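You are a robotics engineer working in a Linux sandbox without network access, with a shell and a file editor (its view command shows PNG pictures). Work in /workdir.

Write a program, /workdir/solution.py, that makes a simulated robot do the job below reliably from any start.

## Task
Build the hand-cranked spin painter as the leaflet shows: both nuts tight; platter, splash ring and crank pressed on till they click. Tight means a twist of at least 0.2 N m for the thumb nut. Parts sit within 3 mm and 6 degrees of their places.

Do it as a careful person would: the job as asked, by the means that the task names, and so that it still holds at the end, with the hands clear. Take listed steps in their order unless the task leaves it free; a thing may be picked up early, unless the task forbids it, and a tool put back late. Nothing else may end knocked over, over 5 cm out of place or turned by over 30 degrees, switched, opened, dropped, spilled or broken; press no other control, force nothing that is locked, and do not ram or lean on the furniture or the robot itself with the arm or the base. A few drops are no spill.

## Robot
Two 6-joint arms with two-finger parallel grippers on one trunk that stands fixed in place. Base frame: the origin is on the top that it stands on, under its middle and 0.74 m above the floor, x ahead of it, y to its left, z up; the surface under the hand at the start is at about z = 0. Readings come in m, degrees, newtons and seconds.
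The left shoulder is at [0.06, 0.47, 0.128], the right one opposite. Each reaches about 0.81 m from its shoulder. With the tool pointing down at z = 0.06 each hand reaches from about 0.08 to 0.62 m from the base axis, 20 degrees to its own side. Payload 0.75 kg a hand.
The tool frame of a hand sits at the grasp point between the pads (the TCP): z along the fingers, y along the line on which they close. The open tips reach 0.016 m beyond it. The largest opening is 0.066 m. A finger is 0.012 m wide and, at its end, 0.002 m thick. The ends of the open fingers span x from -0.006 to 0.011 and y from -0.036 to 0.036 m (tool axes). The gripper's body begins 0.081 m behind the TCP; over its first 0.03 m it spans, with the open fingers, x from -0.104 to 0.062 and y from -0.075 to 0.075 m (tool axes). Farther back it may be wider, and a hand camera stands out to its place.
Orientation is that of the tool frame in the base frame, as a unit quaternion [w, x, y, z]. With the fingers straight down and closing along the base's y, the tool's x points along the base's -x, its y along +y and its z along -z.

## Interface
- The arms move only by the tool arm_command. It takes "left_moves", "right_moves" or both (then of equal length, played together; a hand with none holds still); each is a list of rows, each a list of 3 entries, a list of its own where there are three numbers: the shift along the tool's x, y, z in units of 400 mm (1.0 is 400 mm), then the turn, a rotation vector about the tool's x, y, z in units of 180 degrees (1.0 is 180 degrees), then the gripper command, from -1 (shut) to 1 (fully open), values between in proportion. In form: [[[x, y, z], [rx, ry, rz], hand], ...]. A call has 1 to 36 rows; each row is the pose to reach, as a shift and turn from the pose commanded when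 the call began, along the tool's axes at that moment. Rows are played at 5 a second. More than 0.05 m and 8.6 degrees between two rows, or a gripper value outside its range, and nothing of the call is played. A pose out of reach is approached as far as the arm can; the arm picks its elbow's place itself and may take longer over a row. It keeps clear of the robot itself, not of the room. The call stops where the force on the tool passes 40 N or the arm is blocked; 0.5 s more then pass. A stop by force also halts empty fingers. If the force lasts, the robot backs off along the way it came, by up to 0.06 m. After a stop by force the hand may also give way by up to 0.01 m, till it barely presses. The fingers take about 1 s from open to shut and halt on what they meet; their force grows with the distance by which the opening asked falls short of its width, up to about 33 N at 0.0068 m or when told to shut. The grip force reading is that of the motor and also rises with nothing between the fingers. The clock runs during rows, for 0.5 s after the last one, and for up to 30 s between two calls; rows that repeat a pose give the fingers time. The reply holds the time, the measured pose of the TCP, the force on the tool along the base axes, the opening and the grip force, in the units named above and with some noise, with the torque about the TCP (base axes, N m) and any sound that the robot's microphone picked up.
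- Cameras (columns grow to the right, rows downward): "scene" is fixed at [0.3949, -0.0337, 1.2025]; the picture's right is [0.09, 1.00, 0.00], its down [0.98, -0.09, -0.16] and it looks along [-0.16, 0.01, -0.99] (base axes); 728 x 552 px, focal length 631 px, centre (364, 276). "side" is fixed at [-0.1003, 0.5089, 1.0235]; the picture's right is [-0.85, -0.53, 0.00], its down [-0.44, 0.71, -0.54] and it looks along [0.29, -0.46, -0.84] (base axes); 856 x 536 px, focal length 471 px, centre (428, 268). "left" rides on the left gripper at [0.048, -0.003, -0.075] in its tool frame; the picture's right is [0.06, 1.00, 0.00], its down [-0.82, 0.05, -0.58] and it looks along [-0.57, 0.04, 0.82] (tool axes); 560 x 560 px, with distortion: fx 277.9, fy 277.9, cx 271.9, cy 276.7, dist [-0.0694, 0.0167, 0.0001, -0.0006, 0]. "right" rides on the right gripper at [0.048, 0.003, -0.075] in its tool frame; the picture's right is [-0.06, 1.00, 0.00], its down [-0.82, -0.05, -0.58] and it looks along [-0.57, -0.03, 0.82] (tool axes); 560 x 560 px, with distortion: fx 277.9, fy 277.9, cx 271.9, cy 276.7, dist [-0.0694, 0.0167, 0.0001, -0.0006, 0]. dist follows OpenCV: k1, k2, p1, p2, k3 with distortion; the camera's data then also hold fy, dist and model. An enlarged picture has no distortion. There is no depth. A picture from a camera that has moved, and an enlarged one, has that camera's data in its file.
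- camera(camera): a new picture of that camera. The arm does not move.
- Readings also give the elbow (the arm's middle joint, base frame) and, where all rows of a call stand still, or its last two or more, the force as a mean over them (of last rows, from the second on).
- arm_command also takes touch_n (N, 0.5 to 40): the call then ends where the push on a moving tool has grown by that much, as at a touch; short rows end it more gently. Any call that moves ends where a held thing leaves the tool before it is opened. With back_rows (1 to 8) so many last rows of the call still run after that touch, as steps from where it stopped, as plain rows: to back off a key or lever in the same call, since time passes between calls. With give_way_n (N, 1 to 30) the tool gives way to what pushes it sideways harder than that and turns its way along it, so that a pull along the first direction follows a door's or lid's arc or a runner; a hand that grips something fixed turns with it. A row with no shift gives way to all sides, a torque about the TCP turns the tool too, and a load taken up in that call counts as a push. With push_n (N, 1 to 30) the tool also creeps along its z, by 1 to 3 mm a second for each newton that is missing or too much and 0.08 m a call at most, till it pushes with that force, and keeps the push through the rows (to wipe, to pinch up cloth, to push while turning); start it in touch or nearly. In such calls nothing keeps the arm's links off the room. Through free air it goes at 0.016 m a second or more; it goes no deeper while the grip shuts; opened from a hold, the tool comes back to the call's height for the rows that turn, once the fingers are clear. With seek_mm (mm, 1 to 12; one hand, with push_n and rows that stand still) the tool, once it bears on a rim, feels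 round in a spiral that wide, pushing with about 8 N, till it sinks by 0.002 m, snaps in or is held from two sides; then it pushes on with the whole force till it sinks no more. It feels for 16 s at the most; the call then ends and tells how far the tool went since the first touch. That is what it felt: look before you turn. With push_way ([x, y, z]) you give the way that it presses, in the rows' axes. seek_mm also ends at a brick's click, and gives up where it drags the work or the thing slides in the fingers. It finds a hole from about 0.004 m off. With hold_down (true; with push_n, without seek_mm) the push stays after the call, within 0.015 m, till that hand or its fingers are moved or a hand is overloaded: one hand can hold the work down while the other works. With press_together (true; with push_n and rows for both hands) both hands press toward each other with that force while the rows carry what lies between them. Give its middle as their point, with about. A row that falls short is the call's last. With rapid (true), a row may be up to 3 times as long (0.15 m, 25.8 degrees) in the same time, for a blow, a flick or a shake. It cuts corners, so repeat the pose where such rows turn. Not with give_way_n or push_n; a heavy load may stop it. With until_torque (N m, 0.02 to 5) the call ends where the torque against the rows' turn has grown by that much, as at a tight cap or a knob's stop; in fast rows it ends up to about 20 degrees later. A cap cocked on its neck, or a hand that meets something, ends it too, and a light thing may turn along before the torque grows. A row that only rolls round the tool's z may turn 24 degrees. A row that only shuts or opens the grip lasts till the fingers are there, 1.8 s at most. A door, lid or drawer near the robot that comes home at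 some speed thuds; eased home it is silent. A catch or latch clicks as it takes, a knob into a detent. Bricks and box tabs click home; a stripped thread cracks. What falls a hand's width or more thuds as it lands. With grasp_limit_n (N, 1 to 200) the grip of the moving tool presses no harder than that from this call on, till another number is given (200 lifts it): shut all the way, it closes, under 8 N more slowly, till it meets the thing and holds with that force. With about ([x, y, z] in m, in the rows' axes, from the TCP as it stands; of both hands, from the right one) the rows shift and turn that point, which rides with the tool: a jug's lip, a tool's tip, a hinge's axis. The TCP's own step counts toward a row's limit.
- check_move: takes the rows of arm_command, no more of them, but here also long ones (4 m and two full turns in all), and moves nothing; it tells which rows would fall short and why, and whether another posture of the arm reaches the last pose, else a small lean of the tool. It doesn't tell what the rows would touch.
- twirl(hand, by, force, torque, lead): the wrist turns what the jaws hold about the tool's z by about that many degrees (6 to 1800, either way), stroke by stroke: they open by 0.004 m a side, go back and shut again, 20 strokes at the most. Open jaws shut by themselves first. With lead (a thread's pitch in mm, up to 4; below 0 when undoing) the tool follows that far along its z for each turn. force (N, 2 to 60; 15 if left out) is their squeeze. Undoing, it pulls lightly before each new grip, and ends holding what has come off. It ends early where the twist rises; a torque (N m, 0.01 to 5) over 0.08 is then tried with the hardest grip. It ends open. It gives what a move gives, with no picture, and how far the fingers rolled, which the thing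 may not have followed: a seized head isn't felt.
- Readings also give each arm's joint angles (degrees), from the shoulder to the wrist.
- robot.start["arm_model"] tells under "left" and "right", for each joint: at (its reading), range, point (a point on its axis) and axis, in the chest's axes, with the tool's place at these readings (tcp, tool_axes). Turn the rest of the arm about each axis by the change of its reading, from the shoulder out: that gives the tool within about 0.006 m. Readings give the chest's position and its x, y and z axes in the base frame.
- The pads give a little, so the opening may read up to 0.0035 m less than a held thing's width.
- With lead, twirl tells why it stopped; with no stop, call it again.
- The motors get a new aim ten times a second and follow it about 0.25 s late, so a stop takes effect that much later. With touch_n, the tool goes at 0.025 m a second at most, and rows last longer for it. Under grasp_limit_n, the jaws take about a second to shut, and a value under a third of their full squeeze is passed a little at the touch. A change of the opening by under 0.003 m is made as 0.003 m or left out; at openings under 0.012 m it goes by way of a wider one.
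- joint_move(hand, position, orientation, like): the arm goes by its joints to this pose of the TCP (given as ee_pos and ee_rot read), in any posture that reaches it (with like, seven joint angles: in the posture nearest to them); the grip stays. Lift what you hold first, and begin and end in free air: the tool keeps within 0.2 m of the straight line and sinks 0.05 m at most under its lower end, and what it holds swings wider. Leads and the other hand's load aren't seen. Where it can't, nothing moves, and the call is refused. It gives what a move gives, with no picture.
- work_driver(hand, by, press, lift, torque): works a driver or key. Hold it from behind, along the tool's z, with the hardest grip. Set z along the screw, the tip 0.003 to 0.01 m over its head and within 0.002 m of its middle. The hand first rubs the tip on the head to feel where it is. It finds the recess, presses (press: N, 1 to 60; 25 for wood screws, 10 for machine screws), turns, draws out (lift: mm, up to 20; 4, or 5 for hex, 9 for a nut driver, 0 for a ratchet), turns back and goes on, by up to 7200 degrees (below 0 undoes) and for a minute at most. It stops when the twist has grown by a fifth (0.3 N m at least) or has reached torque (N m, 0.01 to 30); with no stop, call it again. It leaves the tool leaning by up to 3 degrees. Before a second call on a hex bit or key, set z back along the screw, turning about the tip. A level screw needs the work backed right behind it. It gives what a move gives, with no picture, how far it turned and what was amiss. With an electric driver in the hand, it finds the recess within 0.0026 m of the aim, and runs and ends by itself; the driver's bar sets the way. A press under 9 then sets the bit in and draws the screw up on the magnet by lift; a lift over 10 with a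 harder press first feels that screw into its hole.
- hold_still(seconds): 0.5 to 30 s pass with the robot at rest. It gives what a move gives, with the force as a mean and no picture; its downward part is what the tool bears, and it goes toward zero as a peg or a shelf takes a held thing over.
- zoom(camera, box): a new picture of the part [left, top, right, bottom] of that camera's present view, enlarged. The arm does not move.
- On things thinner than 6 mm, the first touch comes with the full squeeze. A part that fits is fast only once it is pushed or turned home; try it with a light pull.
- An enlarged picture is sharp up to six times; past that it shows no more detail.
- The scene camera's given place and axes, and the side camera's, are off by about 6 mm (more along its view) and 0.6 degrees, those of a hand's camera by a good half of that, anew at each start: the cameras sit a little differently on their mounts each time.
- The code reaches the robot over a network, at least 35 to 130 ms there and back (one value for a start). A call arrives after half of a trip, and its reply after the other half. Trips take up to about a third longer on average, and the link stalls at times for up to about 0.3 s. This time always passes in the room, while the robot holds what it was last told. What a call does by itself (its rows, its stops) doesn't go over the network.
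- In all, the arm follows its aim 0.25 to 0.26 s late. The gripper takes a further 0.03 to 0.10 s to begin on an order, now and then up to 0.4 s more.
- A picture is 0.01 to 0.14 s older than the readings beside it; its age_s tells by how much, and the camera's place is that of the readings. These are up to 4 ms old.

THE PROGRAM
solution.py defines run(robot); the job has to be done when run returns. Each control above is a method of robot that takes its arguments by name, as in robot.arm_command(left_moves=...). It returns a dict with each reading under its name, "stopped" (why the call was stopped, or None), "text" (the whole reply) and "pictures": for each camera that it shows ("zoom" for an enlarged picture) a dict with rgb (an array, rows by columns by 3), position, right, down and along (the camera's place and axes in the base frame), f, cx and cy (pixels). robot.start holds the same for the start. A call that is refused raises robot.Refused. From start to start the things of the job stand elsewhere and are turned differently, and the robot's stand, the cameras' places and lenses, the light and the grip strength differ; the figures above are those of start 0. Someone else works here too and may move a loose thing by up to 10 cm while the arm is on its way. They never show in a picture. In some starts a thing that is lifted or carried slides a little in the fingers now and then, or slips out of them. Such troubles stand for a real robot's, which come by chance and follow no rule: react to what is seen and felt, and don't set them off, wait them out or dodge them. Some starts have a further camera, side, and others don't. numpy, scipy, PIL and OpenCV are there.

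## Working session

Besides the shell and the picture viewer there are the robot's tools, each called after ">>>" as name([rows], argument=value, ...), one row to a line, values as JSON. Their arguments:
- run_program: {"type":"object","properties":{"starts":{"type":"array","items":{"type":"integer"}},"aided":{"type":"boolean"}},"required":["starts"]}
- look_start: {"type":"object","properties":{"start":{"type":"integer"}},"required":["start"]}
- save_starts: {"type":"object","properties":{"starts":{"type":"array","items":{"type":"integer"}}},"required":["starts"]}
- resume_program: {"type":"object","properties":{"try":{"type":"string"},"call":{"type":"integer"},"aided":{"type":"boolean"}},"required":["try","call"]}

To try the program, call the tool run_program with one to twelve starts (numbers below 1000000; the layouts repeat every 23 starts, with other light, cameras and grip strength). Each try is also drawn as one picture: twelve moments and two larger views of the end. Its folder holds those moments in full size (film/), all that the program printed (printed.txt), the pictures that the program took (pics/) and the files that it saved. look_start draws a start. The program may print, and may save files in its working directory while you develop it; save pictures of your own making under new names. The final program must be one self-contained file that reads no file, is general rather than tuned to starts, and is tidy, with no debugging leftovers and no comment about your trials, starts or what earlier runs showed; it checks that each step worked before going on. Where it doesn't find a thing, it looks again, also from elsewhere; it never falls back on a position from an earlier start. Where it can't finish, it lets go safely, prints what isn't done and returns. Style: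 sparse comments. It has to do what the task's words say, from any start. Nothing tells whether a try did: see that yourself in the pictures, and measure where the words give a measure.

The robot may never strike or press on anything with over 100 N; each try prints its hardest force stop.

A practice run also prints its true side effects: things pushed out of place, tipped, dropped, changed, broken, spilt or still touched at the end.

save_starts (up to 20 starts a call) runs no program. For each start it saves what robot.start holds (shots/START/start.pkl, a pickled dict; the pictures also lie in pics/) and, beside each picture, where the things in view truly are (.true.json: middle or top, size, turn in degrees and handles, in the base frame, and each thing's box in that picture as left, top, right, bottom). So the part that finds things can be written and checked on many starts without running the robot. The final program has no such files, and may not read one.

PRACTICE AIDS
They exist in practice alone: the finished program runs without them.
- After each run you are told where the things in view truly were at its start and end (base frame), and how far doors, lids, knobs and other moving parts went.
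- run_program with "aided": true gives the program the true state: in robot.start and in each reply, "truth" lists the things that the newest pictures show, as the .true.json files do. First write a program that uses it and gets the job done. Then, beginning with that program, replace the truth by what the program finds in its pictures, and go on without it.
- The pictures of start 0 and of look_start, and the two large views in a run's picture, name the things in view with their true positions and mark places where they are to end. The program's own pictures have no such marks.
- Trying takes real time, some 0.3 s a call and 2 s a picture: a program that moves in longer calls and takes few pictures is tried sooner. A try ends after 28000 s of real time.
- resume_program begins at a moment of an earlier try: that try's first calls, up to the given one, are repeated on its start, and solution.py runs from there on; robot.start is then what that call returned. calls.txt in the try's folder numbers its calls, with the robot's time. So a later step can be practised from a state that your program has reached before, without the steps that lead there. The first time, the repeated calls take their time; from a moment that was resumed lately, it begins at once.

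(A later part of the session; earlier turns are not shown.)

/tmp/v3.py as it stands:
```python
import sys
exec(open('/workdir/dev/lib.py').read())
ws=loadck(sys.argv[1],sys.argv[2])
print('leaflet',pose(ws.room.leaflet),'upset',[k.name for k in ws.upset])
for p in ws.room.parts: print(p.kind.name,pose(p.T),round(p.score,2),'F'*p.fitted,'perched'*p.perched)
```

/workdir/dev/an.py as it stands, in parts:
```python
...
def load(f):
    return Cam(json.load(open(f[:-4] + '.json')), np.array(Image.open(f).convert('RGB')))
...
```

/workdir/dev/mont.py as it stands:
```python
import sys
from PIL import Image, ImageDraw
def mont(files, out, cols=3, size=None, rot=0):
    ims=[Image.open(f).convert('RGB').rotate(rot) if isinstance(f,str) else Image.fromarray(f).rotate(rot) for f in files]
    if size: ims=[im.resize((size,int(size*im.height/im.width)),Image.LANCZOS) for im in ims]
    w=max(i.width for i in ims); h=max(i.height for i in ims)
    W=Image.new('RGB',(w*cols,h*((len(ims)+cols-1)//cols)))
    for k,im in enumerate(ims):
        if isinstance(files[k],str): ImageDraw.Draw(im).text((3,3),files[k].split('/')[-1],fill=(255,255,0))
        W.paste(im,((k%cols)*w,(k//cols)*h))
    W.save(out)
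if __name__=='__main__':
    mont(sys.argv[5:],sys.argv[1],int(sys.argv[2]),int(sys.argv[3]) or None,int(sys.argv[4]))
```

```bash
cd /workdir/dev; export PYTHONPATH=.:$PYTHONPATH; for ck in 2_237 3_839 9_1171; do echo == $ck; python /tmp/v3.py 053_start95 $ck | grep -i -E "washer|upset"; done; cat /tmp/v2.py; cat lib.py; grep -h "washer rest" ../runs/04[5-9]*/dbg.txt ../runs/05*/dbg.txt | awk '{print $NF}' | sort -n | tr '\n' ' '
```

```text
== 2_237
== 3_839
== 9_1171
import sys
exec(open('/workdir/dev/lib.py').read())
# v2.py RUN call call ... : plain pictures of these calls
run=sys.argv[1]; d='/workdir/runs/'+run; log=pickle.load(open(d+'/log.pkl','rb'))[1]; files=picfiles(d)
calls=[i+1 for i,(n,_,_) in enumerate(log) if n in('camera','zoom')]; files=files[len(files)-len(calls):]
ims=[]
for c in map(int,sys.argv[2:]):
    k=min(range(len(calls)),key=lambda k:abs(calls[k]-c)); im=np.array(Image.open(files[k]).convert('RGB'))
    s=520/max(im.shape[:2]); im=cv2.resize(im,None,fx=s,fy=s,interpolation=cv2.INTER_AREA); pad=np.zeros((520,520,3),np.uint8); pad[:im.shape[0],:im.shape[1]]=im
    ims.append(label(pad,'%d %s'%(calls[k],log[calls[k]-1][1]['camera'])))
mont(ims,'/workdir/v/f.png',min(3,len(ims)))
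import sys, glob, json, pickle, os
from PIL import Image
for _f in sorted(glob.glob('/workdir/src/*.py')): exec(compile(open(_f).read(), _f, 'exec'))
np.set_printoptions(precision=2, suppress=True, linewidth=220)
def loadpic(f, source=None):
    d = json.load(open(f[:-4] + '.json')); d['rgb'] = np.array(Image.open(f).convert('RGB')); return d
class FakeRobot:
    def __init__(s, run):
        s.start, s.log = pickle.load(open(run + '/log.pkl', 'rb'))
        s.start['pictures'] = {f.split('_')[-1][:-4]: loadpic(f) for f in glob.glob(run + '/pics/000_*.png')}
def picfiles(run):
    return [f for f in sorted(glob.glob(run + '/pics/*.png'), key=lambda f: int(f.split('/')[-1].split('_')[0])) if not f.split('/')[-1].startswith('000_')]
from mont import mont
def unpack(d):
    p = Picture.__new__(Picture); p.__dict__.update(d); return p
def loadviews(run):
    out, arms = pickle.load(open(run + '/views.pkl', 'rb'))
    return [(n, unpack(d)) for n, d in out], arms
def replay(run, n=None):
    """pictures of a run, in order, with joints"""
    rb = FakeRobot(run); arms = {s: Arm(rb, s) for s in ('left', 'right')}; fs = iter(picfiles(run)); out = []; last = rb.start
    for i, (name, kw, r) in enumerate(rb.log):
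        if name in ('camera', 'zoom'):
            p = Picture(loadpic(next(fs)), kw['camera']); p.call = i + 1
            if p.source in arms:
                a = arms[p.source]; p.joints = a.solve(p.given @ inv(a.mount)); p.masks = placed(fingers(last[p.source + '_grip_width']), inv(a.mount))
            out.append(p)
            if n and len(out) >= n: break
        else: last = r
    return rb, arms, out
def overlay(p,solids,others=(),scale=1,col=(0,255,255),im=None):
    if im is None: im=cv2.resize(p.rgb,None,fx=scale,fy=scale,interpolation=cv2.INTER_CUBIC)
    pts,_=outline(list(solids),p,others)
    for u in p.project(pts): cv2.circle(im,tuple(np.round(((u+.5)*scale-.5)*16).astype(int)),13,col,-1,cv2.LINE_AA,4)
    return im
KINDS=[*KIT,WASHER_REST,BRIDGE_REST]
dbg=print
KN={k.name:k for k in KINDS}; KN['spinner base']=BASE
def truth_pose(t):
    return flat(t['centre'][0],t['centre'][1],t['foot_top_z'][0],t['yaw']*DEG)
def loadpics(run):
    out=[]
    for d in pickle.load(open(run+'/pics.pkl','rb')):
        p=unpack(d); p.masks=getattr(p,'masks',[]); out.append(p)
    return out
def crop(p,at,r,size=200):
    uv=p.project(np.array(at)); h=p.f*r/norm(np.array(at)-p.eye); s=size/(2*h)
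    return cv2.warpAffine(p.rgb,np.float32([[s,0,size/2-s*uv[0]],[0,s,size/2-s*uv[1]]]),(size,size),flags=cv2.INTER_CUBIC)
def label(im,t):
    im=im.copy(); cv2.putText(im,t,(2,12),0,0.42,(0,0,0),3); cv2.putText(im,t,(2,12),0,0.42,(255,255,0),1); return im
def show(run,kind,T,r=None):
    ims=[]
    for k,p in enumerate(loadpics(run)):
        if in_sight(p,T[None,:3,3].copy(),[])[0]:
            U,sc=judge(kind,T,p,0.008); pts=np.concatenate([apply(U@s.at,s.core) for s in kind.coloured])
            t=np.median(sample(p.tones,p.project(pts)),0)-p.table
            ims.append(label(crop(p,T[:3,3],r or kind.radius*1.8),'%d %.2f %.2f|%.1f %.2f %.2f'%(k,sc,colour_share(kind,U,p),t.mean(),t[0]-t[1],t[1]-t[2])))
    return ims
exec(open('/workdir/dev/devwrap.py').read().split('_pic_init')[0]); dbg=print
def picfile(run, call):
    return None
def loadfits(run):
    run='/workdir/runs/'+run
    fits=loads(open(run+'/fits.pkl','rb').read()); files=picfiles(run)
    npic=max(f['picture'].no for f in fits)
    log=pickle.load(open(run+'/log.pkl','rb'))[1]; total=sum(n in('camera','zoom') for n,_,_ in log)
    for f in fits:
        p=f['picture']
        if p.rgb is None:
            p.file=files[len(files)-total+p.no-1]; p.rgb=np.array(Image.open(p.file).convert('RGB')); p.__dict__.pop('tones',None)
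    return fits
def viewfits(run, ids, out='v/f.png', cols=3, size=500, plain=False):
    fits=loadfits(run); ims=[]
    for i in ids:
        f=fits[i]; p=f['picture']; sc=size/p.rgb.shape[1]
        im=cv2.resize(p.rgb,None,fx=sc,fy=sc,interpolation=cv2.INTER_AREA if sc<1 else cv2.INTER_CUBIC)
        if not plain: im=overlay(p,placed(f['solids'],f['out'][0]),f['others'],sc,im=im)
        ims.append(label(im,'%d %s %.2f'%(i,f['by'][0],f['out'][1])))
    mont(ims,'/workdir/'+out,min(cols,len(ims)))
def loadck(run, tag):
    return loads(open(sorted(glob.glob(f'/workdir/runs/{run}/ck_{tag}_*.pkl'))[0],'rb').read())
def plot(series, title='', xr=(-1,1), yr=(-2,2), size=(380,300)):
    im=np.full((size[1],size[0],3),255,np.uint8); X=lambda x:int((x-xr[0])/(xr[1]-xr[0])*size[0]); Y=lambda y:int((yr[1]-y)/(yr[1]-yr[0])*size[1])
    for k in np.linspace(0,1,5):
        x=xr[0]+k*(xr[1]-xr[0]); y=yr[0]+k*(yr[1]-yr[0]); cv2.line(im,(X(x),0),(X(x),size[1]),(200,)*3); cv2.line(im,(0,Y(y)),(size[0],Y(y)),(200,)*3)
    for (xs,ys),col in zip(series,((255,0,0),(0,0,255),(0,160,0),(200,130,0),(0,0,0),(200,0,200))):
        for x,y in zip(xs,ys): cv2.circle(im,(X(np.clip(x,*xr)),Y(np.clip(y,*yr))),2,col,-1)
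    cv2.putText(im,f'{title} x{xr} y{yr}',(3,12),0,0.4,(0,0,0)); return im
class Knob(Round): pass
def shots(run, ws, first, last):
    """The pictures of these calls, posed with the calibration of a checkpoint."""
    d='/workdir/runs/'+run; log=pickle.load(open(d+'/log.pkl','rb'))[1]; files=picfiles(d)
    total=sum(n in('camera','zoom') for n,_,_ in log); fs=iter(files[len(files)-total:]); out=[]
    class R:
        def camera(s,camera): return {'pictures':{camera:s.data}}
        def zoom(s,camera,box): return {'pictures':{'zoom':s.data}}
    rb=ws.robot=R()
    for a in ws.arms.values(): a.robot=rb
    for i,(name,kw,r) in enumerate(log[:last]):
        if name in('camera','zoom'):
            f=next(fs)
            if i+1<first: continue
            rb.data=loadpic(f); c=kw['camera']
            if c in ws.arms: p=ws.arms[c].look(kw.get('box')); p.table=ws.tones[c]
            else: p=ws.fixed_view(c,kw.get('box'))
            p.call=i+1; out.append(p)
        elif i+1>first-30:
            for a in ws.arms.values():
                if a.side+'_ee_pos' in r: a.read(r)
    return out
0.43 0.44 0.44 0.45 0.46 0.46 0.46 0.47 0.47 0.47 0.48 0.48 0.48 0.49 0.5 0.51 0.51 0.51 0.52 0.54 0.54 0.56 0.58 0.66 0.66 0.68 0.69 0.69 0.69 0.69 0.71 0.71 0.71 0.71 0.71 0.72 0.73 0.73 0.73 0.73 0.73 0.74 0.75 0.75 0.75 0.76 0.76 0.77 0.77 0.79 0.79 0.8 0.8 0.81 0.81 0.83 0.83 0.84 0.84 0.85 0.87 0.91 0.92 1.05 Traceback (most recent call last):
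  File "/tmp/v3.py", line 3, in <module>
    ws=loadck(sys.argv[1],sys.argv[2])
  File "<string>", line 81, in loadck
IndexError: list index out of range
Traceback (most recent call last):
  File "/tmp/v3.py", line 3, in <module>
    ws=loadck(sys.argv[1],sys.argv[2])
  File "<string>", line 81, in loadck
IndexError: list index out of range
Traceback (most recent call last):
  File "/tmp/v3.py", line 3, in <module>
    ws=loadck(sys.argv[1],sys.argv[2])
  File "<string>", line 81, in loadck
IndexError: list index out of range
```

```bash
cd /workdir/dev; export PYTHONPATH=.:$PYTHONPATH; for ck in 2 3 9; do echo == $ck; python /tmp/v3.py 053_start95 $ck | grep -i -E "washer|upset"; done; cd ..; for s in 94 96 99; do echo ==== $s; grep -n -E "TROUBLE|====|DROP|drop" runs/053_start$s/dbg.txt | cut -c1-130 | head -60; done
```

```text
== 2
leaflet [535.6 18.3 0.0 | -0.4 tilt 0.0] upset []
washer [488.0 -148.6 13.0 | 0.0 tilt 0.0] 1.29  
washer [498.3 -97.7 13.0 | 0.0 tilt 0.0] 1.25  
washer rest [493.0 -123.0 0.0 | 78.6 tilt 0.0] 0.47  
== 3
leaflet [535.6 18.3 0.0 | -0.4 tilt 0.0] upset ['axle collar']
== 9
leaflet [535.6 18.3 0.0 | -0.4 tilt 0.0] upset ['axle collar', 'small gear', 'long spacer']
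==== 94
82:  64 ==== seat 0 axle collar real 119 clock 84.7
102:  82 TROUBLE the part slipped out of the fingers 
155: 117 TROUBLE the hand met something on its way down 
262: 199 ==== seat 1 axle collar real 327 clock 262.9
317: 244 ==== seat 2 axle collar real 371 clock 301.8
347: 252 TROUBLE the hand met something on its way down 
361: 275 TROUBLE the hand met something on its way down 
372: 295 TROUBLE the hand met something on its way down 
404: 317 TROUBLE the hand met something on its way down 
415: 337 TROUBLE the hand met something on its way down 
426: 357 TROUBLE the hand met something on its way down 
479: 415 ==== seat 3 small gear real 704 clock 512.6
518: 435 TROUBLE the part slipped out of the fingers 
715: 520 ==== seat 4 medium gear real 882 clock 633.5
763: 561 ==== seat 5 large gear real 929 clock 668.8
811: 601 ==== seat 6 long spacer real 976 clock 700.6
904: 681 ==== seat 7 long spacer real 1074 clock 776.7
965: 736 ==== seat 8 bridge plate real 1136 clock 828.3
1046: 808 ==== seat 9 washer real 1247 clock 901.4
1091: 842 ==== seat 10 washer real 1295 clock 934.1
1111: 861 TROUBLE the part slipped out of the fingers 
1209: 941 ==== seat 11 thumb nut real 1448 clock 1044.0
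1228: 960 TROUBLE the part slipped out of the fingers 
1268: 989 TROUBLE the thumb nut lies otherwise than it had seemed 
1469:1150 ==== seat 12 thumb nut real 1966 clock 1333.5
1484:1163 TROUBLE the part slipped out of the fingers 
1856:1362 ==== seat 13 splash tub real 2509 clock 1675.7
1917:1408 ==== seat 14 platter real 2566 clock 1719.1
2002:1427 TROUBLE the part slipped out of the fingers 
2180:1503 ==== seat 15 small blank canvas real 2853 clock 1864.2
2203:1520 TROUBLE the part slipped out of the fingers 
2331:1560 TROUBLE the small blank canvas was not where it had been seen 
2523:1737 TROUBLE the small blank canvas does not go on 
2572:1775 TROUBLE the small blank canvas lies otherwise than it had seemed 
==== 96
84:  69 ==== seat 0 axle collar real 146 clock 96.1
103:  91 TROUBLE the axle collar has left the fingers 
152: 149 ==== seat 1 axle collar real 274 clock 212.6
199: 188 ==== seat 2 axle collar real 313 clock 247.1
249: 231 ==== seat 3 small gear real 355 clock 290.0
277: 257 TROUBLE the part slipped out of the fingers 
282: 281 ==== seat 4 medium gear real 439 clock 349.7
329: 322 ==== seat 5 large gear real 491 clock 395.5
393: 378 ==== seat 6 long spacer real 557 clock 443.5
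452: 428 ==== seat 7 long spacer real 656 clock 499.9
520: 489 ==== seat 8 bridge plate real 738 clock 567.8
593: 552 ==== seat 9 washer real 850 clock 630.4
613: 569 TROUBLE the part slipped out of the fingers 
677: 640 ==== seat 10 washer real 1006 clock 735.2
720: 672 ==== seat 11 thumb nut real 1050 clock 768.4
818: 781 ==== seat 12 thumb nut real 1404 clock 934.4
830: 795 TROUBLE the thumb nut has left the fingers 
874: 852 TROUBLE the part slipped out of the fingers 
914: 887 TROUBLE the thumb nut lies otherwise than it had seemed 
1102:1076 ==== seat 13 splash tub real 2111 clock 1400.7
1153:1120 ==== seat 14 platter real 2165 clock 1448.3
1167:1135 TROUBLE the platter has left the fingers 
1224:1203 ==== seat 15 small blank canvas real 2346 clock 1565.0
1244:1220 TROUBLE the part slipped out of the fingers 
1396:1253 TROUBLE the small blank canvas lies otherwise than it had seemed 
1431:1285 TROUBLE the small blank canvas lies otherwise than it had seemed 
1577:1318 TROUBLE the small blank canvas was not where it had been seen 
1613:1351 TROUBLE the small blank canvas lies otherwise than it had seemed 
1764:1385 TROUBLE the small blank canvas was not where it had been seen 
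1794:1414 TROUBLE the small blank canvas lies otherwise than it had seemed 
1945:1447 TROUBLE the small blank canvas lies otherwise than it had seemed 
1947:1449 ==== seat 16 splash ring real 2947 clock 1940.9
2009:1504 ==== seat 17 crank real 3053 clock 1997.7
2067:1520 TROUBLE the crank has left the fingers 
2212:1588 TROUBLE the place of the crank is not seen 
2218:1609 TROUBLE the place of the crank is not seen 
==== 99
87: 121 ==== seat 0 axle collar real 242 clock 127.8
107: 138 TROUBLE the part slipped out of the fingers 
197: 229 ==== seat 1 axle collar real 389 clock 250.5
243: 265 ==== seat 2 axle collar real 431 clock 284.6
290: 278 TROUBLE the fingers missed the axle collar 
347: 344 ==== seat 3 small gear real 544 clock 370.7
414: 404 ==== seat 4 medium gear real 611 clock 427.4
482: 457 ==== seat 5 large gear real 686 clock 479.4
503: 476 TROUBLE the part slipped out of the fingers 
568: 548 ==== seat 6 long spacer real 830 clock 576.4
584: 565 TROUBLE the long spacer has left the fingers 
636: 627 ==== seat 7 long spacer real 971 clock 664.4
697: 678 ==== seat 8 bridge plate real 1051 clock 717.0
714: 692 TROUBLE the part slipped out of the fingers 
737: 724 TROUBLE no hand can bring the bridge plate 
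760: 753 TROUBLE no hand can bring the bridge plate 
783: 782 TROUBLE no hand can bring the bridge plate 
806: 811 TROUBLE no hand can bring the bridge plate 
829: 840 TROUBLE no hand can bring the bridge plate 
852: 869 TROUBLE no hand can bring the bridge plate 
875: 898 TROUBLE no hand can bring the bridge plate 
```

```bash
cd /workdir; cat dev/mainslip.py; cat dev/final.py; cat dev/sm.sh; cat src/a_core.py | head -60
```

```text
_SEAT, _PLAN, _WS, _LEFT = [None], {}, [None], [None]
_getattr = Recorder.__getattr__
def _slipattr(s, name):
    call = _getattr(s, name)
    if name != 'arm_command': return call
    def wrapped(**kw):
        ws = _WS[0]
        if not (ws and ws.held and _SEAT[0] in _PLAN): return call(**kw)
        key = [k for k in kw if k.endswith('_moves')][0]; rows = kw[key]
        if _PLAN[_SEAT[0]] >= len(rows):
            _PLAN[_SEAT[0]] -= len(rows); return call(**kw)
        k = _PLAN.pop(_SEAT[0]); wide = ws.active.opening(min(ws.active.width + 0.008, 0.066))
        rows = rows[:k] + [[a, b, wide] for a, b, _ in (rows[k:] + rows[-1:] * 2)[:3]]
        call(**{key: rows[-36:]})
        r = call(**{key: [[[0, 0, 0], [0, 0, 0], wide]] * 4})
        if ws.active.tool(ws.active.q)[2, 3] > -1: r = call(**{key: [[[0, 0, 0], [0, 0, 0], -1.0]] * 3})
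        ws.active.read(r); dbg('INJECT slip', ws.held.kind.name, pose(ws.carried), r[ws.active.side + '_grip_width'])
        return {**r, 'stopped': 'slip', 'text': 'the held thing left the tool'}
    return wrapped
Recorder.__getattr__ = _slipattr

def _flip(ws):
    room, arms = ws.room, ws.arms.values()
    part = max([p for p in room.parts if p.kind is NUT and not p.fitted], key=lambda p: p.score, default=None)
    if part is None: return
    for rest in (NUT.falls[0], NUT.falls[1]):
        plans = [plan_carry(room, arms, part, part.T, spun(T, NUT.period), None, 60) for spot in free_spots(room, arms, part)[::2]
                 for T in spun(shift(*spot), 45 * DEG) @ rest]
        plans = sorted(filter(None, plans), key=lambda p: p.cost)
        if rest is NUT.falls[0]:
            plans = [p for p in plans[:12] if plan_carry(room, arms, part, p.goal, spun(flat(*p.goal[:2, 3]) @ NUT.falls[1], 0), None, 40)]
        if not plans: return dbg('INJECT flip impossible')
        ws.take(plans[0]); ws.set_down(plans[0].goal, plans[0].place.tool)
    dbg('INJECT flipped', pose(part.T)); part.T = flat(*part.T[:2, 3]); ws.upset.add(NUT)

def run(robot):
    seed = int(abs(robot.start['left_ee_pos'][0] * 1e4 + robot.start['right_ee_pos'][1] * 1e6 + robot.start['pictures']['scene']['f'] * 1e3))
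    rng = np.random.default_rng(seed)
    robot = Recorder(robot); t = time.time(); k = -1
    if rng.random() < 0.4: robot.start = {**robot.start, "pictures": {k: v for k, v in robot.start["pictures"].items() if k != "side"}}
    for k in [*rng.choice([0,1,2,3,3,4,5,6,7,9,10], 3, replace=False), *(11 + rng.choice(7, 4, replace=False, p=[.08,.08,.08,.19,.19,.19,.19]))]: _PLAN[int(k)] = int(rng.integers(2, 22))
    dbg('INJECT plan', _PLAN, list(robot.start['pictures']))
    try:
        ws = _WS[0] = Workshop(robot); ws.prepare(); ws.ATTEMPTS = 8
        for p in ws.room.parts: dbg(p.kind.name, pose(p.T), round(p.score, 2))
        for k in range(18):
            if k == 12 and 11 not in _PLAN and FLIP:
                _SEAT[0] = None
                try: _flip(ws)
                except Failed as e: dbg('INJECT flip failed', e); ws.regroup(SEATS[k])
            _SEAT[0] = k
            checkpoint(ws, k); dbg('==== seat', k, SEATS[k].kind.name, 'real', round(time.time() - t), 'clock', robot.t)
            try: ws.persist(SEATS[k])
            except Failed:
                print('GAVE UP', k); dbg('GAVE UP'); ws.withdraw(); ws.tried_seat = None; checkpoint(ws, 'g%d' % k)
                if k in (3, 4, 5, 8, 13, 14): raise
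        checkpoint(ws, 18); ws.withdraw(); ws.overview(); print('done', robot.t, round(time.time() - t))
    except Exception:
        dbg(traceback.format_exc()); print(k, traceback.format_exc()[-80:]); checkpoint(ws, 'x')
    finally:
        robot.save()
FLIP = False


def run(robot):
    workshop, todo = Workshop(robot), list(SEATS)
    try:
        workshop.prepare()
        while todo:
            workshop.persist(todo[0])
            todo.pop(0)
    except (*TROUBLES, robot.Refused) as trouble:
        print(f"Stopped, as {trouble}. Not fitted: {', '.join(seat.kind.name for seat in todo)}.")
    workshop.withdraw()
#!/bin/bash
# sm.sh RUN from to pattern
awk -v a=${2:-0} -v b=${3:-99999} '$1>=a && $1<=b' /workdir/runs/$1/dbg.txt | grep -v "   fit " | grep -E "${4:-====|TROUBLE|GAVE|INJECT|plan |inspect|stopped|heard}" | sed 's/ \[[-0-9. ]*\] \[[-0-9. ]*\]$//' | cut -c1-${5:-150}
"""Builds the spin painter in the order of its leaflet.

The arms and cameras are first calibrated on the table's texture. Each part is
then found by fitting its shape to pictures, measured again in the hand, fitted,
and checked before the next one is fetched. Units: metres and radians.
"""
import collections
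import contextlib
import copy
import functools
import itertools

import cv2
import numpy as np
from numpy.linalg import inv
from scipy.sparse.csgraph import dijkstra
from scipy.spatial import ConvexHull
from scipy.spatial.transform import Rotation

MM = 1e-3
DEG = np.pi / 180
UP = np.array([0.0, 0.0, 1.0])


class Failed(Exception):
    """A step did not work."""


TROUBLES = Failed, ValueError, cv2.error


# ---------------------------------------------------------------- geometry

def shift(x=0.0, y=0.0, z=0.0):
    T = np.eye(4)
    T[:3, 3] = x, y, z
    return T


def turn(axis, angle):
    """Rotation about axis 0, 1 or 2; a stack of them for an array of angles."""
    T = np.zeros(np.shape(angle) + (4, 4))
    i, j = (axis + 1) % 3, (axis + 2) % 3
    T[..., 3, 3] = T[..., axis, axis] = 1
    T[..., i, i] = T[..., j, j] = np.cos(angle)
    T[..., j, i] = np.sin(angle)
    T[..., i, j] = -np.sin(angle)
    return T


def frame(R, p):
    T = np.eye(4)
    T[:3, :3], T[:3, 3] = R, p
    return T


def twist(v):
    return frame(cv2.Rodrigues(np.array(v[3:6], float))[0], v[:3])
```

```bash
cd /workdir; sed -n 317,478p runs/053_start94/dbg.txt | grep -v "  fit " | cut -c1-170 | head -120; cd dev; python /tmp/v3.py 053_start94 2
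```

```text
 244 ==== seat 2 axle collar real 371 clock 301.8
 244 plan axle collar [370.1 -40.5 0.0 | 0.0 tilt 0.0] direct right 1.2 1.2 0.0 [ 53.  43.  63.   3.  75. -33.] [59. 33. 78.  3. 71.  2.]
 247 sight (0.08 0.45 0.00 | 0.00 0.00 -0.00) 0.68
 249 inspect axle collar [370.8 -39.2 -1.4 | -0.0 tilt 0.9] 0.83 1.00 
 250    approach [ 1.03  2.9  18.01] [-3.6 -5.4  0.7]
 251    approach [ 1.72  3.92 16.89] [6.7 4.9 6.9]
 252    approach [ 1.68  3.86 17.03] [ 4.   4.3 10.3]
 252 TROUBLE the hand met something on its way down 
 256 find_work (-0.55 0.10 0.00 | 0.00 0.00 0.49) 0.65 0.65
 265 plan axle collar [370.8 -39.2 -1.4 | -0.0 tilt 0.9] direct right 2.3 1.9 0.4 [ 55.  51.  49.  -3.  89. -31.] [59. 41. 64.  2. 86.  2.]
 268 sight (-0.02 -0.29 0.00 | 0.00 0.00 -0.00) 0.61
 270 inspect axle collar [371.2 -39.5 -1.4 | -0.0 tilt 0.9] 0.76 1.00 
 271    approach [ 2.41  3.7  18.45] [-3.4 -4.7  0.4]
 272    approach [ 2.08  3.9  16.96] [6.7 9.4 5.2]
 273    approach [ 1.55  3.1  17.07] [6.5 8.4 4.9]
 274    approach [ 1.54  3.15 17.1 ] [5.3 6.7 9. ]
 275    approach [ 1.54  3.06 17.14] [ 4.8  6.5 11.7]
 275 TROUBLE the hand met something on its way down 
 279 find_work (0.34 0.44 0.00 | 0.00 0.00 -0.07) 0.65 0.65
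 288 plan axle collar [371.2 -39.5 -1.4 | -0.0 tilt 0.9] direct right 2.7 2.2 0.4 [ 50.  37.  75.  10.  61. -40.] [59. 27. 89.  3. 55.  2.]
 291 sight (0.40 -1.46 0.00 | 0.00 0.00 -0.00) 0.66
 293 inspect axle collar [370.3 -39.3 -1.4 | -0.0 tilt 0.9] 0.83 1.00 
 294    approach [ 0.71  1.78 17.1 ] [ 1.7 -0.5  5.4]
 295    approach [ 1.03  2.12 17.14] [ 0.5 -2.7 14.1]
 295 TROUBLE the hand met something on its way down 
 299 find_work (0.12 -0.03 0.00 | 0.00 0.00 -0.07) 0.67 0.67
 308 plan axle collar [370.3 -39.3 -1.4 | -0.0 tilt 0.9] direct left 2.3 1.8 0.4 [-58.  52.  48.  -0.  71.  16.] [-65.  42.  63.   1.  65.   8.]
 311 sight (0.20 0.36 0.00 | 0.00 0.00 0.00) 0.67
 313 inspect axle collar [370.4 -40.4 -0.8 | -0.0 tilt 0.4] 0.79 1.00 
 314    approach [-0.76 -3.88 17.5 ] [-5.6  8.6  0.6]
 315    approach [-0.51 -3.87 16.04] [ 3.8 -8.6  6.3]
 316    approach [-0.45 -3.96 16.03] [ 2.8 -6.9  8.4]
 317    approach [-0.49 -3.93 16.05] [ 1.7 -5.6 10.3]
 317 TROUBLE the hand met something on its way down 
 321 find_work (0.28 0.48 0.00 | 0.00 0.00 -0.04) 0.65 0.65
 330 plan axle collar [370.4 -40.4 -0.8 | -0.0 tilt 0.4] direct right 2.4 2.4 0.0 [ 53.  43.  65.   2.  75. 131.] [ 60.  33.  78.   3.  71. -28.]
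 333 sight (0.07 -0.92 0.00 | 0.00 0.00 0.00) 0.76
 335 inspect axle collar [370.4 -39.7 -0.8 | -0.0 tilt 0.4] 0.77 1.00 
 336    approach [ 0.45  0.55 16.28] [-2.  -3.   4.5]
 337    approach [ 0.57  0.68 16.29] [-2.3 -5.8  9.7]
 337 TROUBLE the hand met something on its way down 
 341 find_work (0.17 0.19 0.00 | 0.00 0.00 -0.17) 0.67 0.67
 350 plan axle collar [370.4 -39.7 -0.8 | -0.0 tilt 0.4] direct right 3.3 2.8 0.4 [ 57.  48.  56.  -7.  83. -58.] [ 62.  40.  66.  -2.  84. -25.]
 353 sight (0.13 -0.89 0.00 | 0.00 0.00 0.00) 0.72
 355 inspect axle collar [371.7 -39.0 -0.8 | -0.0 tilt 0.4] 0.73 1.00 
 356    approach [ 0.49  2.15 17.04] [ 0.8 -0.1  2.1]
 357    approach [ 0.53  2.28 16.69] [ 2.   2.5 12.4]
 357 TROUBLE the hand met something on its way down 
 361 find_work (0.09 0.46 0.00 | 0.00 0.00 -0.15) 0.65 0.65
 370 plan axle collar [371.7 -39.0 -0.8 | -0.0 tilt 0.4] direct right 2.5 2.1 0.4 [50. 50. 51. 10. 87. 52.] [57. 40. 66.  7. 84. 29.]
 373 sight (0.41 -1.74 0.00 | 0.00 0.00 -0.00) 0.73
 375 inspect axle collar [371.4 -39.6 -0.8 | -0.0 tilt 0.4] 0.71 1.00 
 376    approach [-0.18  3.02 18.87] [2.4 2.2 0.6]
 377    approach [ 0.36  1.69 10.57] [0.2 0.7 2.5]
 378    approach [0.07 1.17 5.69] [0.2 0.2 3.1]
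 379    approach [0.06 0.24 3.2 ] [0.3 0.8 1.1]
 380    approach [-0.74 -0.63 -1.02] [0.1 2.2 1.6]
 381 grasp width 0.0177 0.02 33.5
 383 feel axle collar (0.54 0.10 -0.59 | -0.24 -0.47 -0.00) 0.77 width 0.0177
 383    carry (-77.11 -6.34 37.85 | 0.41 0.30 31.11)
 385 feel axle collar (0.08 0.04 -0.06 | -0.01 0.53 0.00) 0.76 width 0.0177
 385    carry (0.94 -0.31 -1.08 | 0.22 -0.29 -0.18)
 387    approach [ 2.17  0.85 13.42] [1.5 2.6 1.1]
 388    approach [ 1.39 -0.09  7.23] [2.9 2.8 1.1]
 389    approach [0.94 1.34 5.23] [1.9 2.2 2.4]
 390    approach [-0.19 -0.18  1.74] [1.9 3.1 0.6]
 391    approach [0.22 0.56 0.96] [1.8 2.1 1.1]
 392    approach [-0.89 -0.91 -1.96] [1.7 1.9 2.9]
 394    approach [1.6  0.74 9.61] [2.5 4.6 1. ]
 395    approach [1.33 0.44 6.24] [3.4 4.9 0.2]
 396    approach [ 0.9  -0.73  3.04] [ 3.9  4.2 -0.2]
 397    approach [1.37 0.48 2.75] [-1.9 -4.4 -0.1]
 398    approach [0.25 0.35 0.94] [2.8 3.8 0.6]
 399    approach [-0.26 -0.29 -0.65] [3.4 3.8 1.2]
 400    lower [-0.22  0.06  3.85] [2.5 3.5 1.2]
 401    lower [0.12 0.32 1.77] [1.9 3.6 2. ]
 402    lower [ 0.21  0.2  -0.52] [3.1 4.4 1.5]
 403 feel axle collar (0.04 -0.01 -0.07 | 0.06 0.01 -0.00) 0.73 width 0.0177
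 403 peck [0. 0.] (0.19 0.18 24.06 | 0.80 -0.50 0.51) -4.8 [3.1 4.4 1.5]
 404    lower [ 0.06  0.18 20.06] [1.3 3.1 1.8]
 405    lower [ 0.    0.24 16.88] [1.4 2.  2.6]
 406    lower [ 0.1   0.32 13.16] [1.3 1.7 2.4]
 407    lower [-0.15  0.32  8.58] [1.1 1.4 2. ]
 408    lower [-0.12  0.14  4.67] [0.5 2.1 2.4]
 409    lower [0.16 0.27 0.9 ] [0.7 1.6 2.3]
 410    lower [0.07 0.48 0.11] [2.  2.2 2.5]
 411 feel axle collar (-0.00 0.00 0.01 | -0.01 -0.02 0.00) 0.61 width 0.0177
 411 sunk 1.0 (0.26 0.66 1.10 | 1.38 -0.77 0.84) 0.4 [2.  2.2 2.5]
 415 check axle collar (-0.29 -0.57 0.65 | 0.00 0.00 0.00) 0.90 1.00 excess 0.6Traceback (most recent call last):
  File "/tmp/v3.py", line 2, in <module>
    exec(open('/workdir/dev/lib.py').read())
    ~~~~^^^^^^^^^^^^^^^^^^^^^^^^^^^^^^^^^^^^
  File "<string>", line 13, in <module>
ModuleNotFoundError: No module named 'mont'
```

```bash
cd /workdir/dev; export PYTHONPATH=.:$PYTHONPATH; python /tmp/v3.py 053_start94 2; sed -n 55,82p ../runs/053_start94/dbg.txt | grep -v "  fit " | cut -c1-150; grep -n "recognise" ../runs/053_start94/dbg.txt | awk '$2>=245 && $2<=250' | head -3
```

```text
leaflet [504.3 42.8 0.0 | -0.9 tilt 0.0] upset ['axle collar']
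base [295.6 22.8 0.0 | -88.8 tilt 0.0] 0.83 F 
bridge plate [141.7 -72.7 0.0 | 87.3 tilt 0.0] 1.09  
platter [203.2 496.0 0.0 | -1.7 tilt 0.0] 1.42  
splash ring [404.4 304.8 0.0 | 0.0 tilt 0.0] 1.26  
small blank canvas [532.3 374.1 0.0 | 41.7 tilt 0.0] 1.25  
long spacer [305.5 -222.9 0.0 | 0.0 tilt 0.0] 1.46  
splash tub [74.9 195.4 0.0 | 0.0 tilt 0.0] 1.03  
washer [465.8 -104.7 13.0 | 0.0 tilt 0.0] 1.26  
large gear [391.7 -221.1 0.0 | -0.2 tilt 0.0] 0.91  
thumb nut [475.7 48.8 0.0 | 9.0 tilt 0.0] 1.16  
crank [654.3 -248.5 12.0 | -10.5 tilt 90.0] 0.79  
washer [477.3 -54.0 13.0 | 0.0 tilt 0.0] 1.02  
medium gear [339.4 -342.4 0.0 | 5.5 tilt 0.0] 0.79  
thumb nut [214.4 273.8 0.0 | 0.6 tilt 0.0] 0.89  
long spacer [518.8 -244.0 0.0 | 0.0 tilt 0.0] 0.88  
small gear [410.0 -429.2 0.0 | 0.6 tilt 0.0] 0.79  
axle collar [370.1 -40.5 0.0 | 0.0 tilt 0.0] 0.85  
washer rest [471.8 -78.5 0.0 | 77.1 tilt 0.0] 0.55  
small blank canvas [-89.8 -22.9 0.0 | 91.1 tilt 0.0] 0.43  
axle collar [-63.4 389.8 10.0 | 179.4 tilt 90.0] 0.51  
axle collar [294.0 81.2 18.0 | -88.8 tilt 0.0] 2.0 F 
axle collar [295.7 35.5 18.0 | -88.8 tilt 0.0] 2.0 F 
  64 bridge plate [141.8 -72.9 0.0 | 87.3 tilt 0.0] 1.48
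  64 splash ring [404.3 304.7 0.0 | 0.0 tilt 0.0] 1.49
  64 base [297.1 23.5 0.0 | -88.9 tilt 0.0] 1.14
  64 small blank canvas [532.3 374.1 0.0 | 41.5 tilt 0.0] 1.46
  64 platter [203.5 496.0 0.0 | -1.3 tilt 0.0] 1.41
  64 splash tub [76.0 197.1 0.0 | 0.0 tilt 0.0] 1.19
  64 large gear [391.8 -221.1 0.0 | -0.2 tilt 0.0] 1.09
  64 long spacer [305.5 -222.9 0.0 | 0.0 tilt 0.0] 1.48
  64 washer [465.8 -104.7 13.0 | 0.0 tilt 0.0] 1.43
  64 crank [654.3 -248.5 12.0 | -10.5 tilt 90.0] 1.08
  64 thumb nut [475.7 48.8 0.0 | 10.1 tilt 0.0] 1.32
  64 medium gear [339.4 -342.4 0.0 | 5.5 tilt 0.0] 1.09
  64 axle collar [207.0 -301.1 0.0 | 0.0 tilt 0.0] 1.35
  64 washer [477.4 -54.0 13.0 | 0.0 tilt 0.0] 1.28
  64 thumb nut [214.4 273.8 0.0 | 0.6 tilt 0.0] 1.23
  64 axle collar [233.3 -373.6 0.0 | 0.0 tilt 0.0] 1.17
  64 long spacer [518.8 -244.0 0.0 | 0.0 tilt 0.0] 1.1
  64 washer rest [471.8 -78.5 0.0 | 77.1 tilt 0.0] 0.71
  64 axle collar [508.5 -327.2 0.0 | 0.0 tilt 0.0] 0.95
  64 small gear [410.0 -429.2 0.0 | 0.6 tilt 0.0] 0.78
  64 ==== seat 0 axle collar real 119 clock 84.7
322: 249       fit 168 recognise pic 93 (0.62 0.68 0.00 | 0.00 0.00 0.00) 0.67
342: 249       fit 188 recognise pic 93 (0.10 0.67 -1.38 | 0.88 -0.07 0.00) 0.83
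```

```bash
cd /workdir; sed -n '2180,$p' runs/053_start94/dbg.txt | grep -v -E "  fit |   approach|   lower" | cut -c1-170 | head -90; python - <<'E'
import pickle
t=pickle.load(open('/workdir/runs/053_start94/truths.pkl','rb'))
print(type(t), len(t))
E
```

```text
1503 ==== seat 15 small blank canvas real 2853 clock 1864.2
1503 plan small blank canvas [532.3 374.1 0.0 | 41.6 tilt 0.0] direct left 0.7 0.0 0.7 [-12.  33.  82.   2.  65. -55.] [-60.  22.  82.   2.  76.  27.]
1506 sight (0.08 0.16 0.00 | 0.00 0.00 -0.12) 0.76
1508 inspect small blank canvas [533.0 373.9 -1.2 | 40.9 tilt 0.0] 0.71 1.00 
1515 grasp width 0.0497 0.0498 9.8
1517 feel small blank canvas (0.61 0.56 -0.69 | -0.22 -0.33 -0.11) 0.79 width 0.0494
1517    carry (-241.57 -292.73 94.05 | -2.74 -0.31 -129.42)
1520 INJECT slip small blank canvas [321.5 108.4 152.4 | -74.3 tilt 0.1] 0.0494
1520 TROUBLE the part slipped out of the fingers 
1524 feel small blank canvas (0.20 -0.02 -0.07 | 0.21 -0.07 -0.43) 0.76 width 0.0494
1524    carry (211.13 266.82 -157.53 | 0.09 0.03 -65.01)
1526 feel small blank canvas (-0.03 -0.03 0.08 | 0.15 -0.01 -0.07) 0.78 width 0.0494
1526    carry (-1.53 -3.77 -0.75 | -0.09 0.31 -0.26)
1536 find_work (0.06 -0.25 0.00 | 0.00 0.00 -0.08) 0.75 0.75
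1546    [arm_command] heard: thud
1548 check small blank canvas (-0.63 -1.43 7.68 | 0.85 5.95 10.41) 0.19 0.75 excess 10.9
1551 check small blank canvas (1.08 0.04 10.52 | 0.10 0.10 16.12) 0.11 0.62 excess 10.6
1554 check small blank canvas (0.04 -1.59 12.57 | -2.73 3.20 15.03) 0.15 0.54 excess 15.1
1554 plan small blank canvas [532.3 374.0 -1.2 | -139.1 tilt 0.0] direct left 1.4 0.5 1.0 [-9. 29. 91. -6. 54. 43.] [-58.  16.  92.  -3.  64.  31.]
1557 sight (-0.08 0.05 0.00 | 0.00 0.00 0.43) 0.79
1560 inspect small blank canvas [532.1 371.9 -1.2 | -155.5 tilt 0.0] 0.12 0.00 
1560 TROUBLE the small blank canvas was not where it had been seen 
1563 find_work (0.38 -0.31 0.00 | 0.00 0.00 0.19) 0.75 0.75
1575 check small blank canvas (-1.15 -2.14 2.85 | -0.03 -0.04 15.24) 0.14 0.75 excess 2.9
1578 check small blank canvas (-1.02 -1.03 10.28 | 3.03 -2.70 -13.53) 0.19 0.25 excess 12.7
1581 check small blank canvas (-0.56 -0.02 2.29 | -0.05 -3.03 2.84) 0.18 0.50 excess 3.7
1581 plan small blank canvas [353.7 414.0 0.0 | 80.1 tilt 0.0] direct left 2.2 0.4 1.8 [-11.  -1. 136.   3.  36.  -3.] [-56.  25.  78.  -6.  83. 122.]
1584 sight (1.06 0.06 0.00 | 0.00 0.00 -0.46) 0.77
1586 inspect small blank canvas [353.9 413.7 -0.7 | 80.1 tilt 0.6] 0.79 1.00 
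1593 grasp width 0.0497 0.0498 10.0
1595 feel small blank canvas (0.01 0.45 -0.54 | 0.49 -0.46 -0.13) 0.77 width 0.0497
1595    carry (-64.18 -334.39 88.69 | -1.01 -0.21 -168.20)
1597 feel small blank canvas (0.14 -0.05 -0.19 | 0.15 0.09 -0.10) 0.75 width 0.0497
1597    carry (0.57 0.78 -5.11 | 0.38 0.47 -0.02)
1607 feel small blank canvas (0.08 -0.04 -0.23 | -0.31 0.13 -0.15) 0.84 width 0.0497
1607 peck [0. 0.] (-0.92 -0.04 10.52 | -1.50 -1.03 0.23) 0.1 [ 0.5 -0.9  6.8]
1610 feel small blank canvas (-0.01 0.01 0.02 | -0.04 -0.07 -0.03) 0.79 width 0.0497
1618 feel small blank canvas (-0.00 -0.00 -0.01 | 0.03 0.05 0.01) 0.83 width 0.0497
1618 peck [0.5 0. ] (-0.24 -0.44 11.34 | -2.15 -1.18 -0.09) 1.3 [ 3.  -5.1  4.9]
1620 feel small blank canvas (0.00 0.01 -0.00 | -0.02 -0.06 -0.02) 0.80 width 0.0497
1620    carry (-2.30 0.10 3.09 | 1.89 0.98 0.18)
1622 feel small blank canvas (0.01 0.00 -0.00 | -0.02 0.02 -0.00) 0.79 width 0.0497
1622    carry (-0.50 0.20 -1.92 | 0.25 0.26 0.34)
1631 feel small blank canvas (-0.01 -0.01 -0.00 | 0.02 0.03 0.03) 0.80 width 0.0497
1631 peck [0.75 0.5 ] (0.30 -0.10 10.91 | 0.20 -0.05 -0.54) -0.5 [ 3.  -4.   7.1]
1634 feel small blank canvas (-0.01 -0.01 0.00 | 0.04 -0.06 -0.01) 0.82 width 0.0497
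1634 peckW [0.   0.87] (0.22 0.55 11.36 | -0.01 0.03 0.30) -0.1 [-0.6  0.5  4.5]
1636 feel small blank canvas (-0.01 0.01 0.03 | -0.03 -0.04 -0.03) 0.79 width 0.0497
1649 feel small blank canvas (0.01 -0.01 -0.02 | 0.05 0.03 0.02) 0.82 width 0.0497
1649 peck [0.25 1.25] (-0.12 0.18 11.16 | 0.08 0.07 0.22) -0.3 [ 2.2 -3.2  5.4]
1652 feel small blank canvas (-0.01 -0.00 -0.01 | -0.02 -0.05 0.00) 0.82 width 0.0497
1652 peckW [ 0.09 -0.14] (0.08 -0.50 11.44 | -0.20 -0.19 0.08) 0.1 [ 2.  -4.   7.3]
1655 feel small blank canvas (-0.03 0.02 0.03 | -0.06 -0.08 -0.04) 0.79 width 0.0497
1669 feel small blank canvas (0.01 0.01 -0.02 | 0.00 0.06 0.03) 0.83 width 0.0497
1669 peck [0.75 1.25] (-0.06 0.71 11.06 | -0.72 -0.39 0.15) 0.0 [ 2.9 -5.1  4.8]
1675 feel small blank canvas (-0.03 -0.03 0.01 | 0.06 -0.18 0.03) 0.82 width 0.0497
1675 peckW [0.65 0.95] (0.78 -0.13 11.03 | 0.02 0.16 0.22) -0.4 [ 1.9 -3.8  9.3]
1678 feel small blank canvas (-0.01 0.00 0.01 | 0.03 -0.10 -0.04) 0.81 width 0.0497
1692 feel small blank canvas (0.02 -0.00 -0.03 | 0.01 0.08 0.02) 0.82 width 0.0497
1692 peck [ 1.5  -0.25] (0.63 -0.73 10.98 | -0.76 -0.05 0.54) -0.2 [ 2.9 -3.8  7.7]
1697 feel small blank canvas (-0.05 0.02 0.02 | -0.09 -0.12 -0.03) 0.82 width 0.0497
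1697 peckW [1.19 0.32] (1.08 -0.24 11.00 | 0.01 -0.06 0.43) -0.5 [ 2.7 -3.9  6.8]
1700 feel small blank canvas (-0.00 0.01 0.02 | -0.06 -0.08 -0.05) 0.83 width 0.0497
1714 feel small blank canvas (0.00 0.01 -0.03 | 0.01 0.06 0.03) 0.82 width 0.0497
1714 peck [1.5  0.75] (0.70 0.17 11.13 | -0.61 -0.29 0.55) 0.0 [ 3.2 -5.2  5.4]
1718 feel small blank canvas (-0.01 -0.02 -0.01 | 0.01 -0.08 0.03) 0.82 width 0.0497
1718 peckW [1.54 0.77] (1.67 0.64 11.22 | -0.19 -0.03 0.07) -0.2 [ 1.5 -2.8  8.3]
1721 feel small blank canvas (-0.01 0.02 0.03 | -0.02 -0.07 -0.04) 0.82 width 0.0497
1729 feel small blank canvas (0.01 -0.01 -0.01 | 0.03 0.05 0.04) 0.83 width 0.0497
1729 peck [-0.75 -1.75] (-1.73 -2.30 11.14 | -0.65 -0.27 0.17) 0.0 [ 2.1 -4.9  6.2]
1734 feel small blank canvas (0.00 -0.01 -0.02 | 0.01 -0.09 -0.00) 0.82 width 0.0497
1734 peckW [-1.19 -2.41] (-1.05 -2.97 11.03 | -0.32 -0.20 -0.01) -0.2 [ 1.5 -3.5  8.6]
1737 feel small blank canvas (-0.02 0.01 0.02 | -0.01 -0.02 -0.04) 0.80 width 0.0497
1737 TROUBLE the small blank canvas does not go on 
1739 feel small blank canvas (-0.00 0.02 0.04 | -0.11 -0.03 -0.02) 0.75 width 0.0497
1739    carry (60.21 338.83 -118.23 | 0.24 -0.75 78.98)
1741 feel small blank canvas (-0.01 0.02 0.06 | -0.08 0.06 -0.06) 0.72 width 0.0497
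1741    carry (-1.31 -1.56 -0.06 | -0.24 -0.02 -0.10)
1751 find_work (-0.03 -0.54 0.00 | 0.00 0.00 -0.11) 0.68 0.68
1763 check small blank canvas (-0.91 -1.95 15.84 | 2.91 -0.24 14.27) 0.15 0.83 excess 17.4
1766 check small blank canvas (2.12 1.18 -1.38 | -5.43 -0.70 -17.14) 0.20 0.58 excess 1.5
1769 check small blank canvas (2.71 2.99 15.31 | -3.50 2.60 -11.52) 0.25 0.71 excess 17.9
1769 plan small blank canvas [354.1 414.3 0.0 | 80.0 tilt 0.0] direct left 2.6 0.0 2.6 [-11.   5. 128.   2.  48.  -3.] [ -59.   21.   84.    2.   76. -152.]
1772 sight (-0.79 -0.55 0.00 | 0.00 0.00 4.07) 0.65
1775 inspect small blank canvas [353.3 414.3 15.8 | -100.1 tilt 179.9] 0.81 1.00 perched True
1775 TROUBLE the small blank canvas lies otherwise than it had seemed 
1778 find_work (-0.10 -0.45 0.00 | 0.00 0.00 -0.18) 0.69 0.69
1790 check small blank canvas (-3.01 -3.46 12.26 | 6.41 -2.09 -16.19) 0.16 0.25 excess 15.8
1793 check small blank canvas (-0.04 -3.06 -1.33 | 3.19 2.30 11.27) 0.19 0.79 excess 0.9
1797 check small blank canvas (-0.02 -0.01 -4.79 | 0.02 2.55 2.13) 0.13 0.58 excess -3.6
<class 'list'> 0
```

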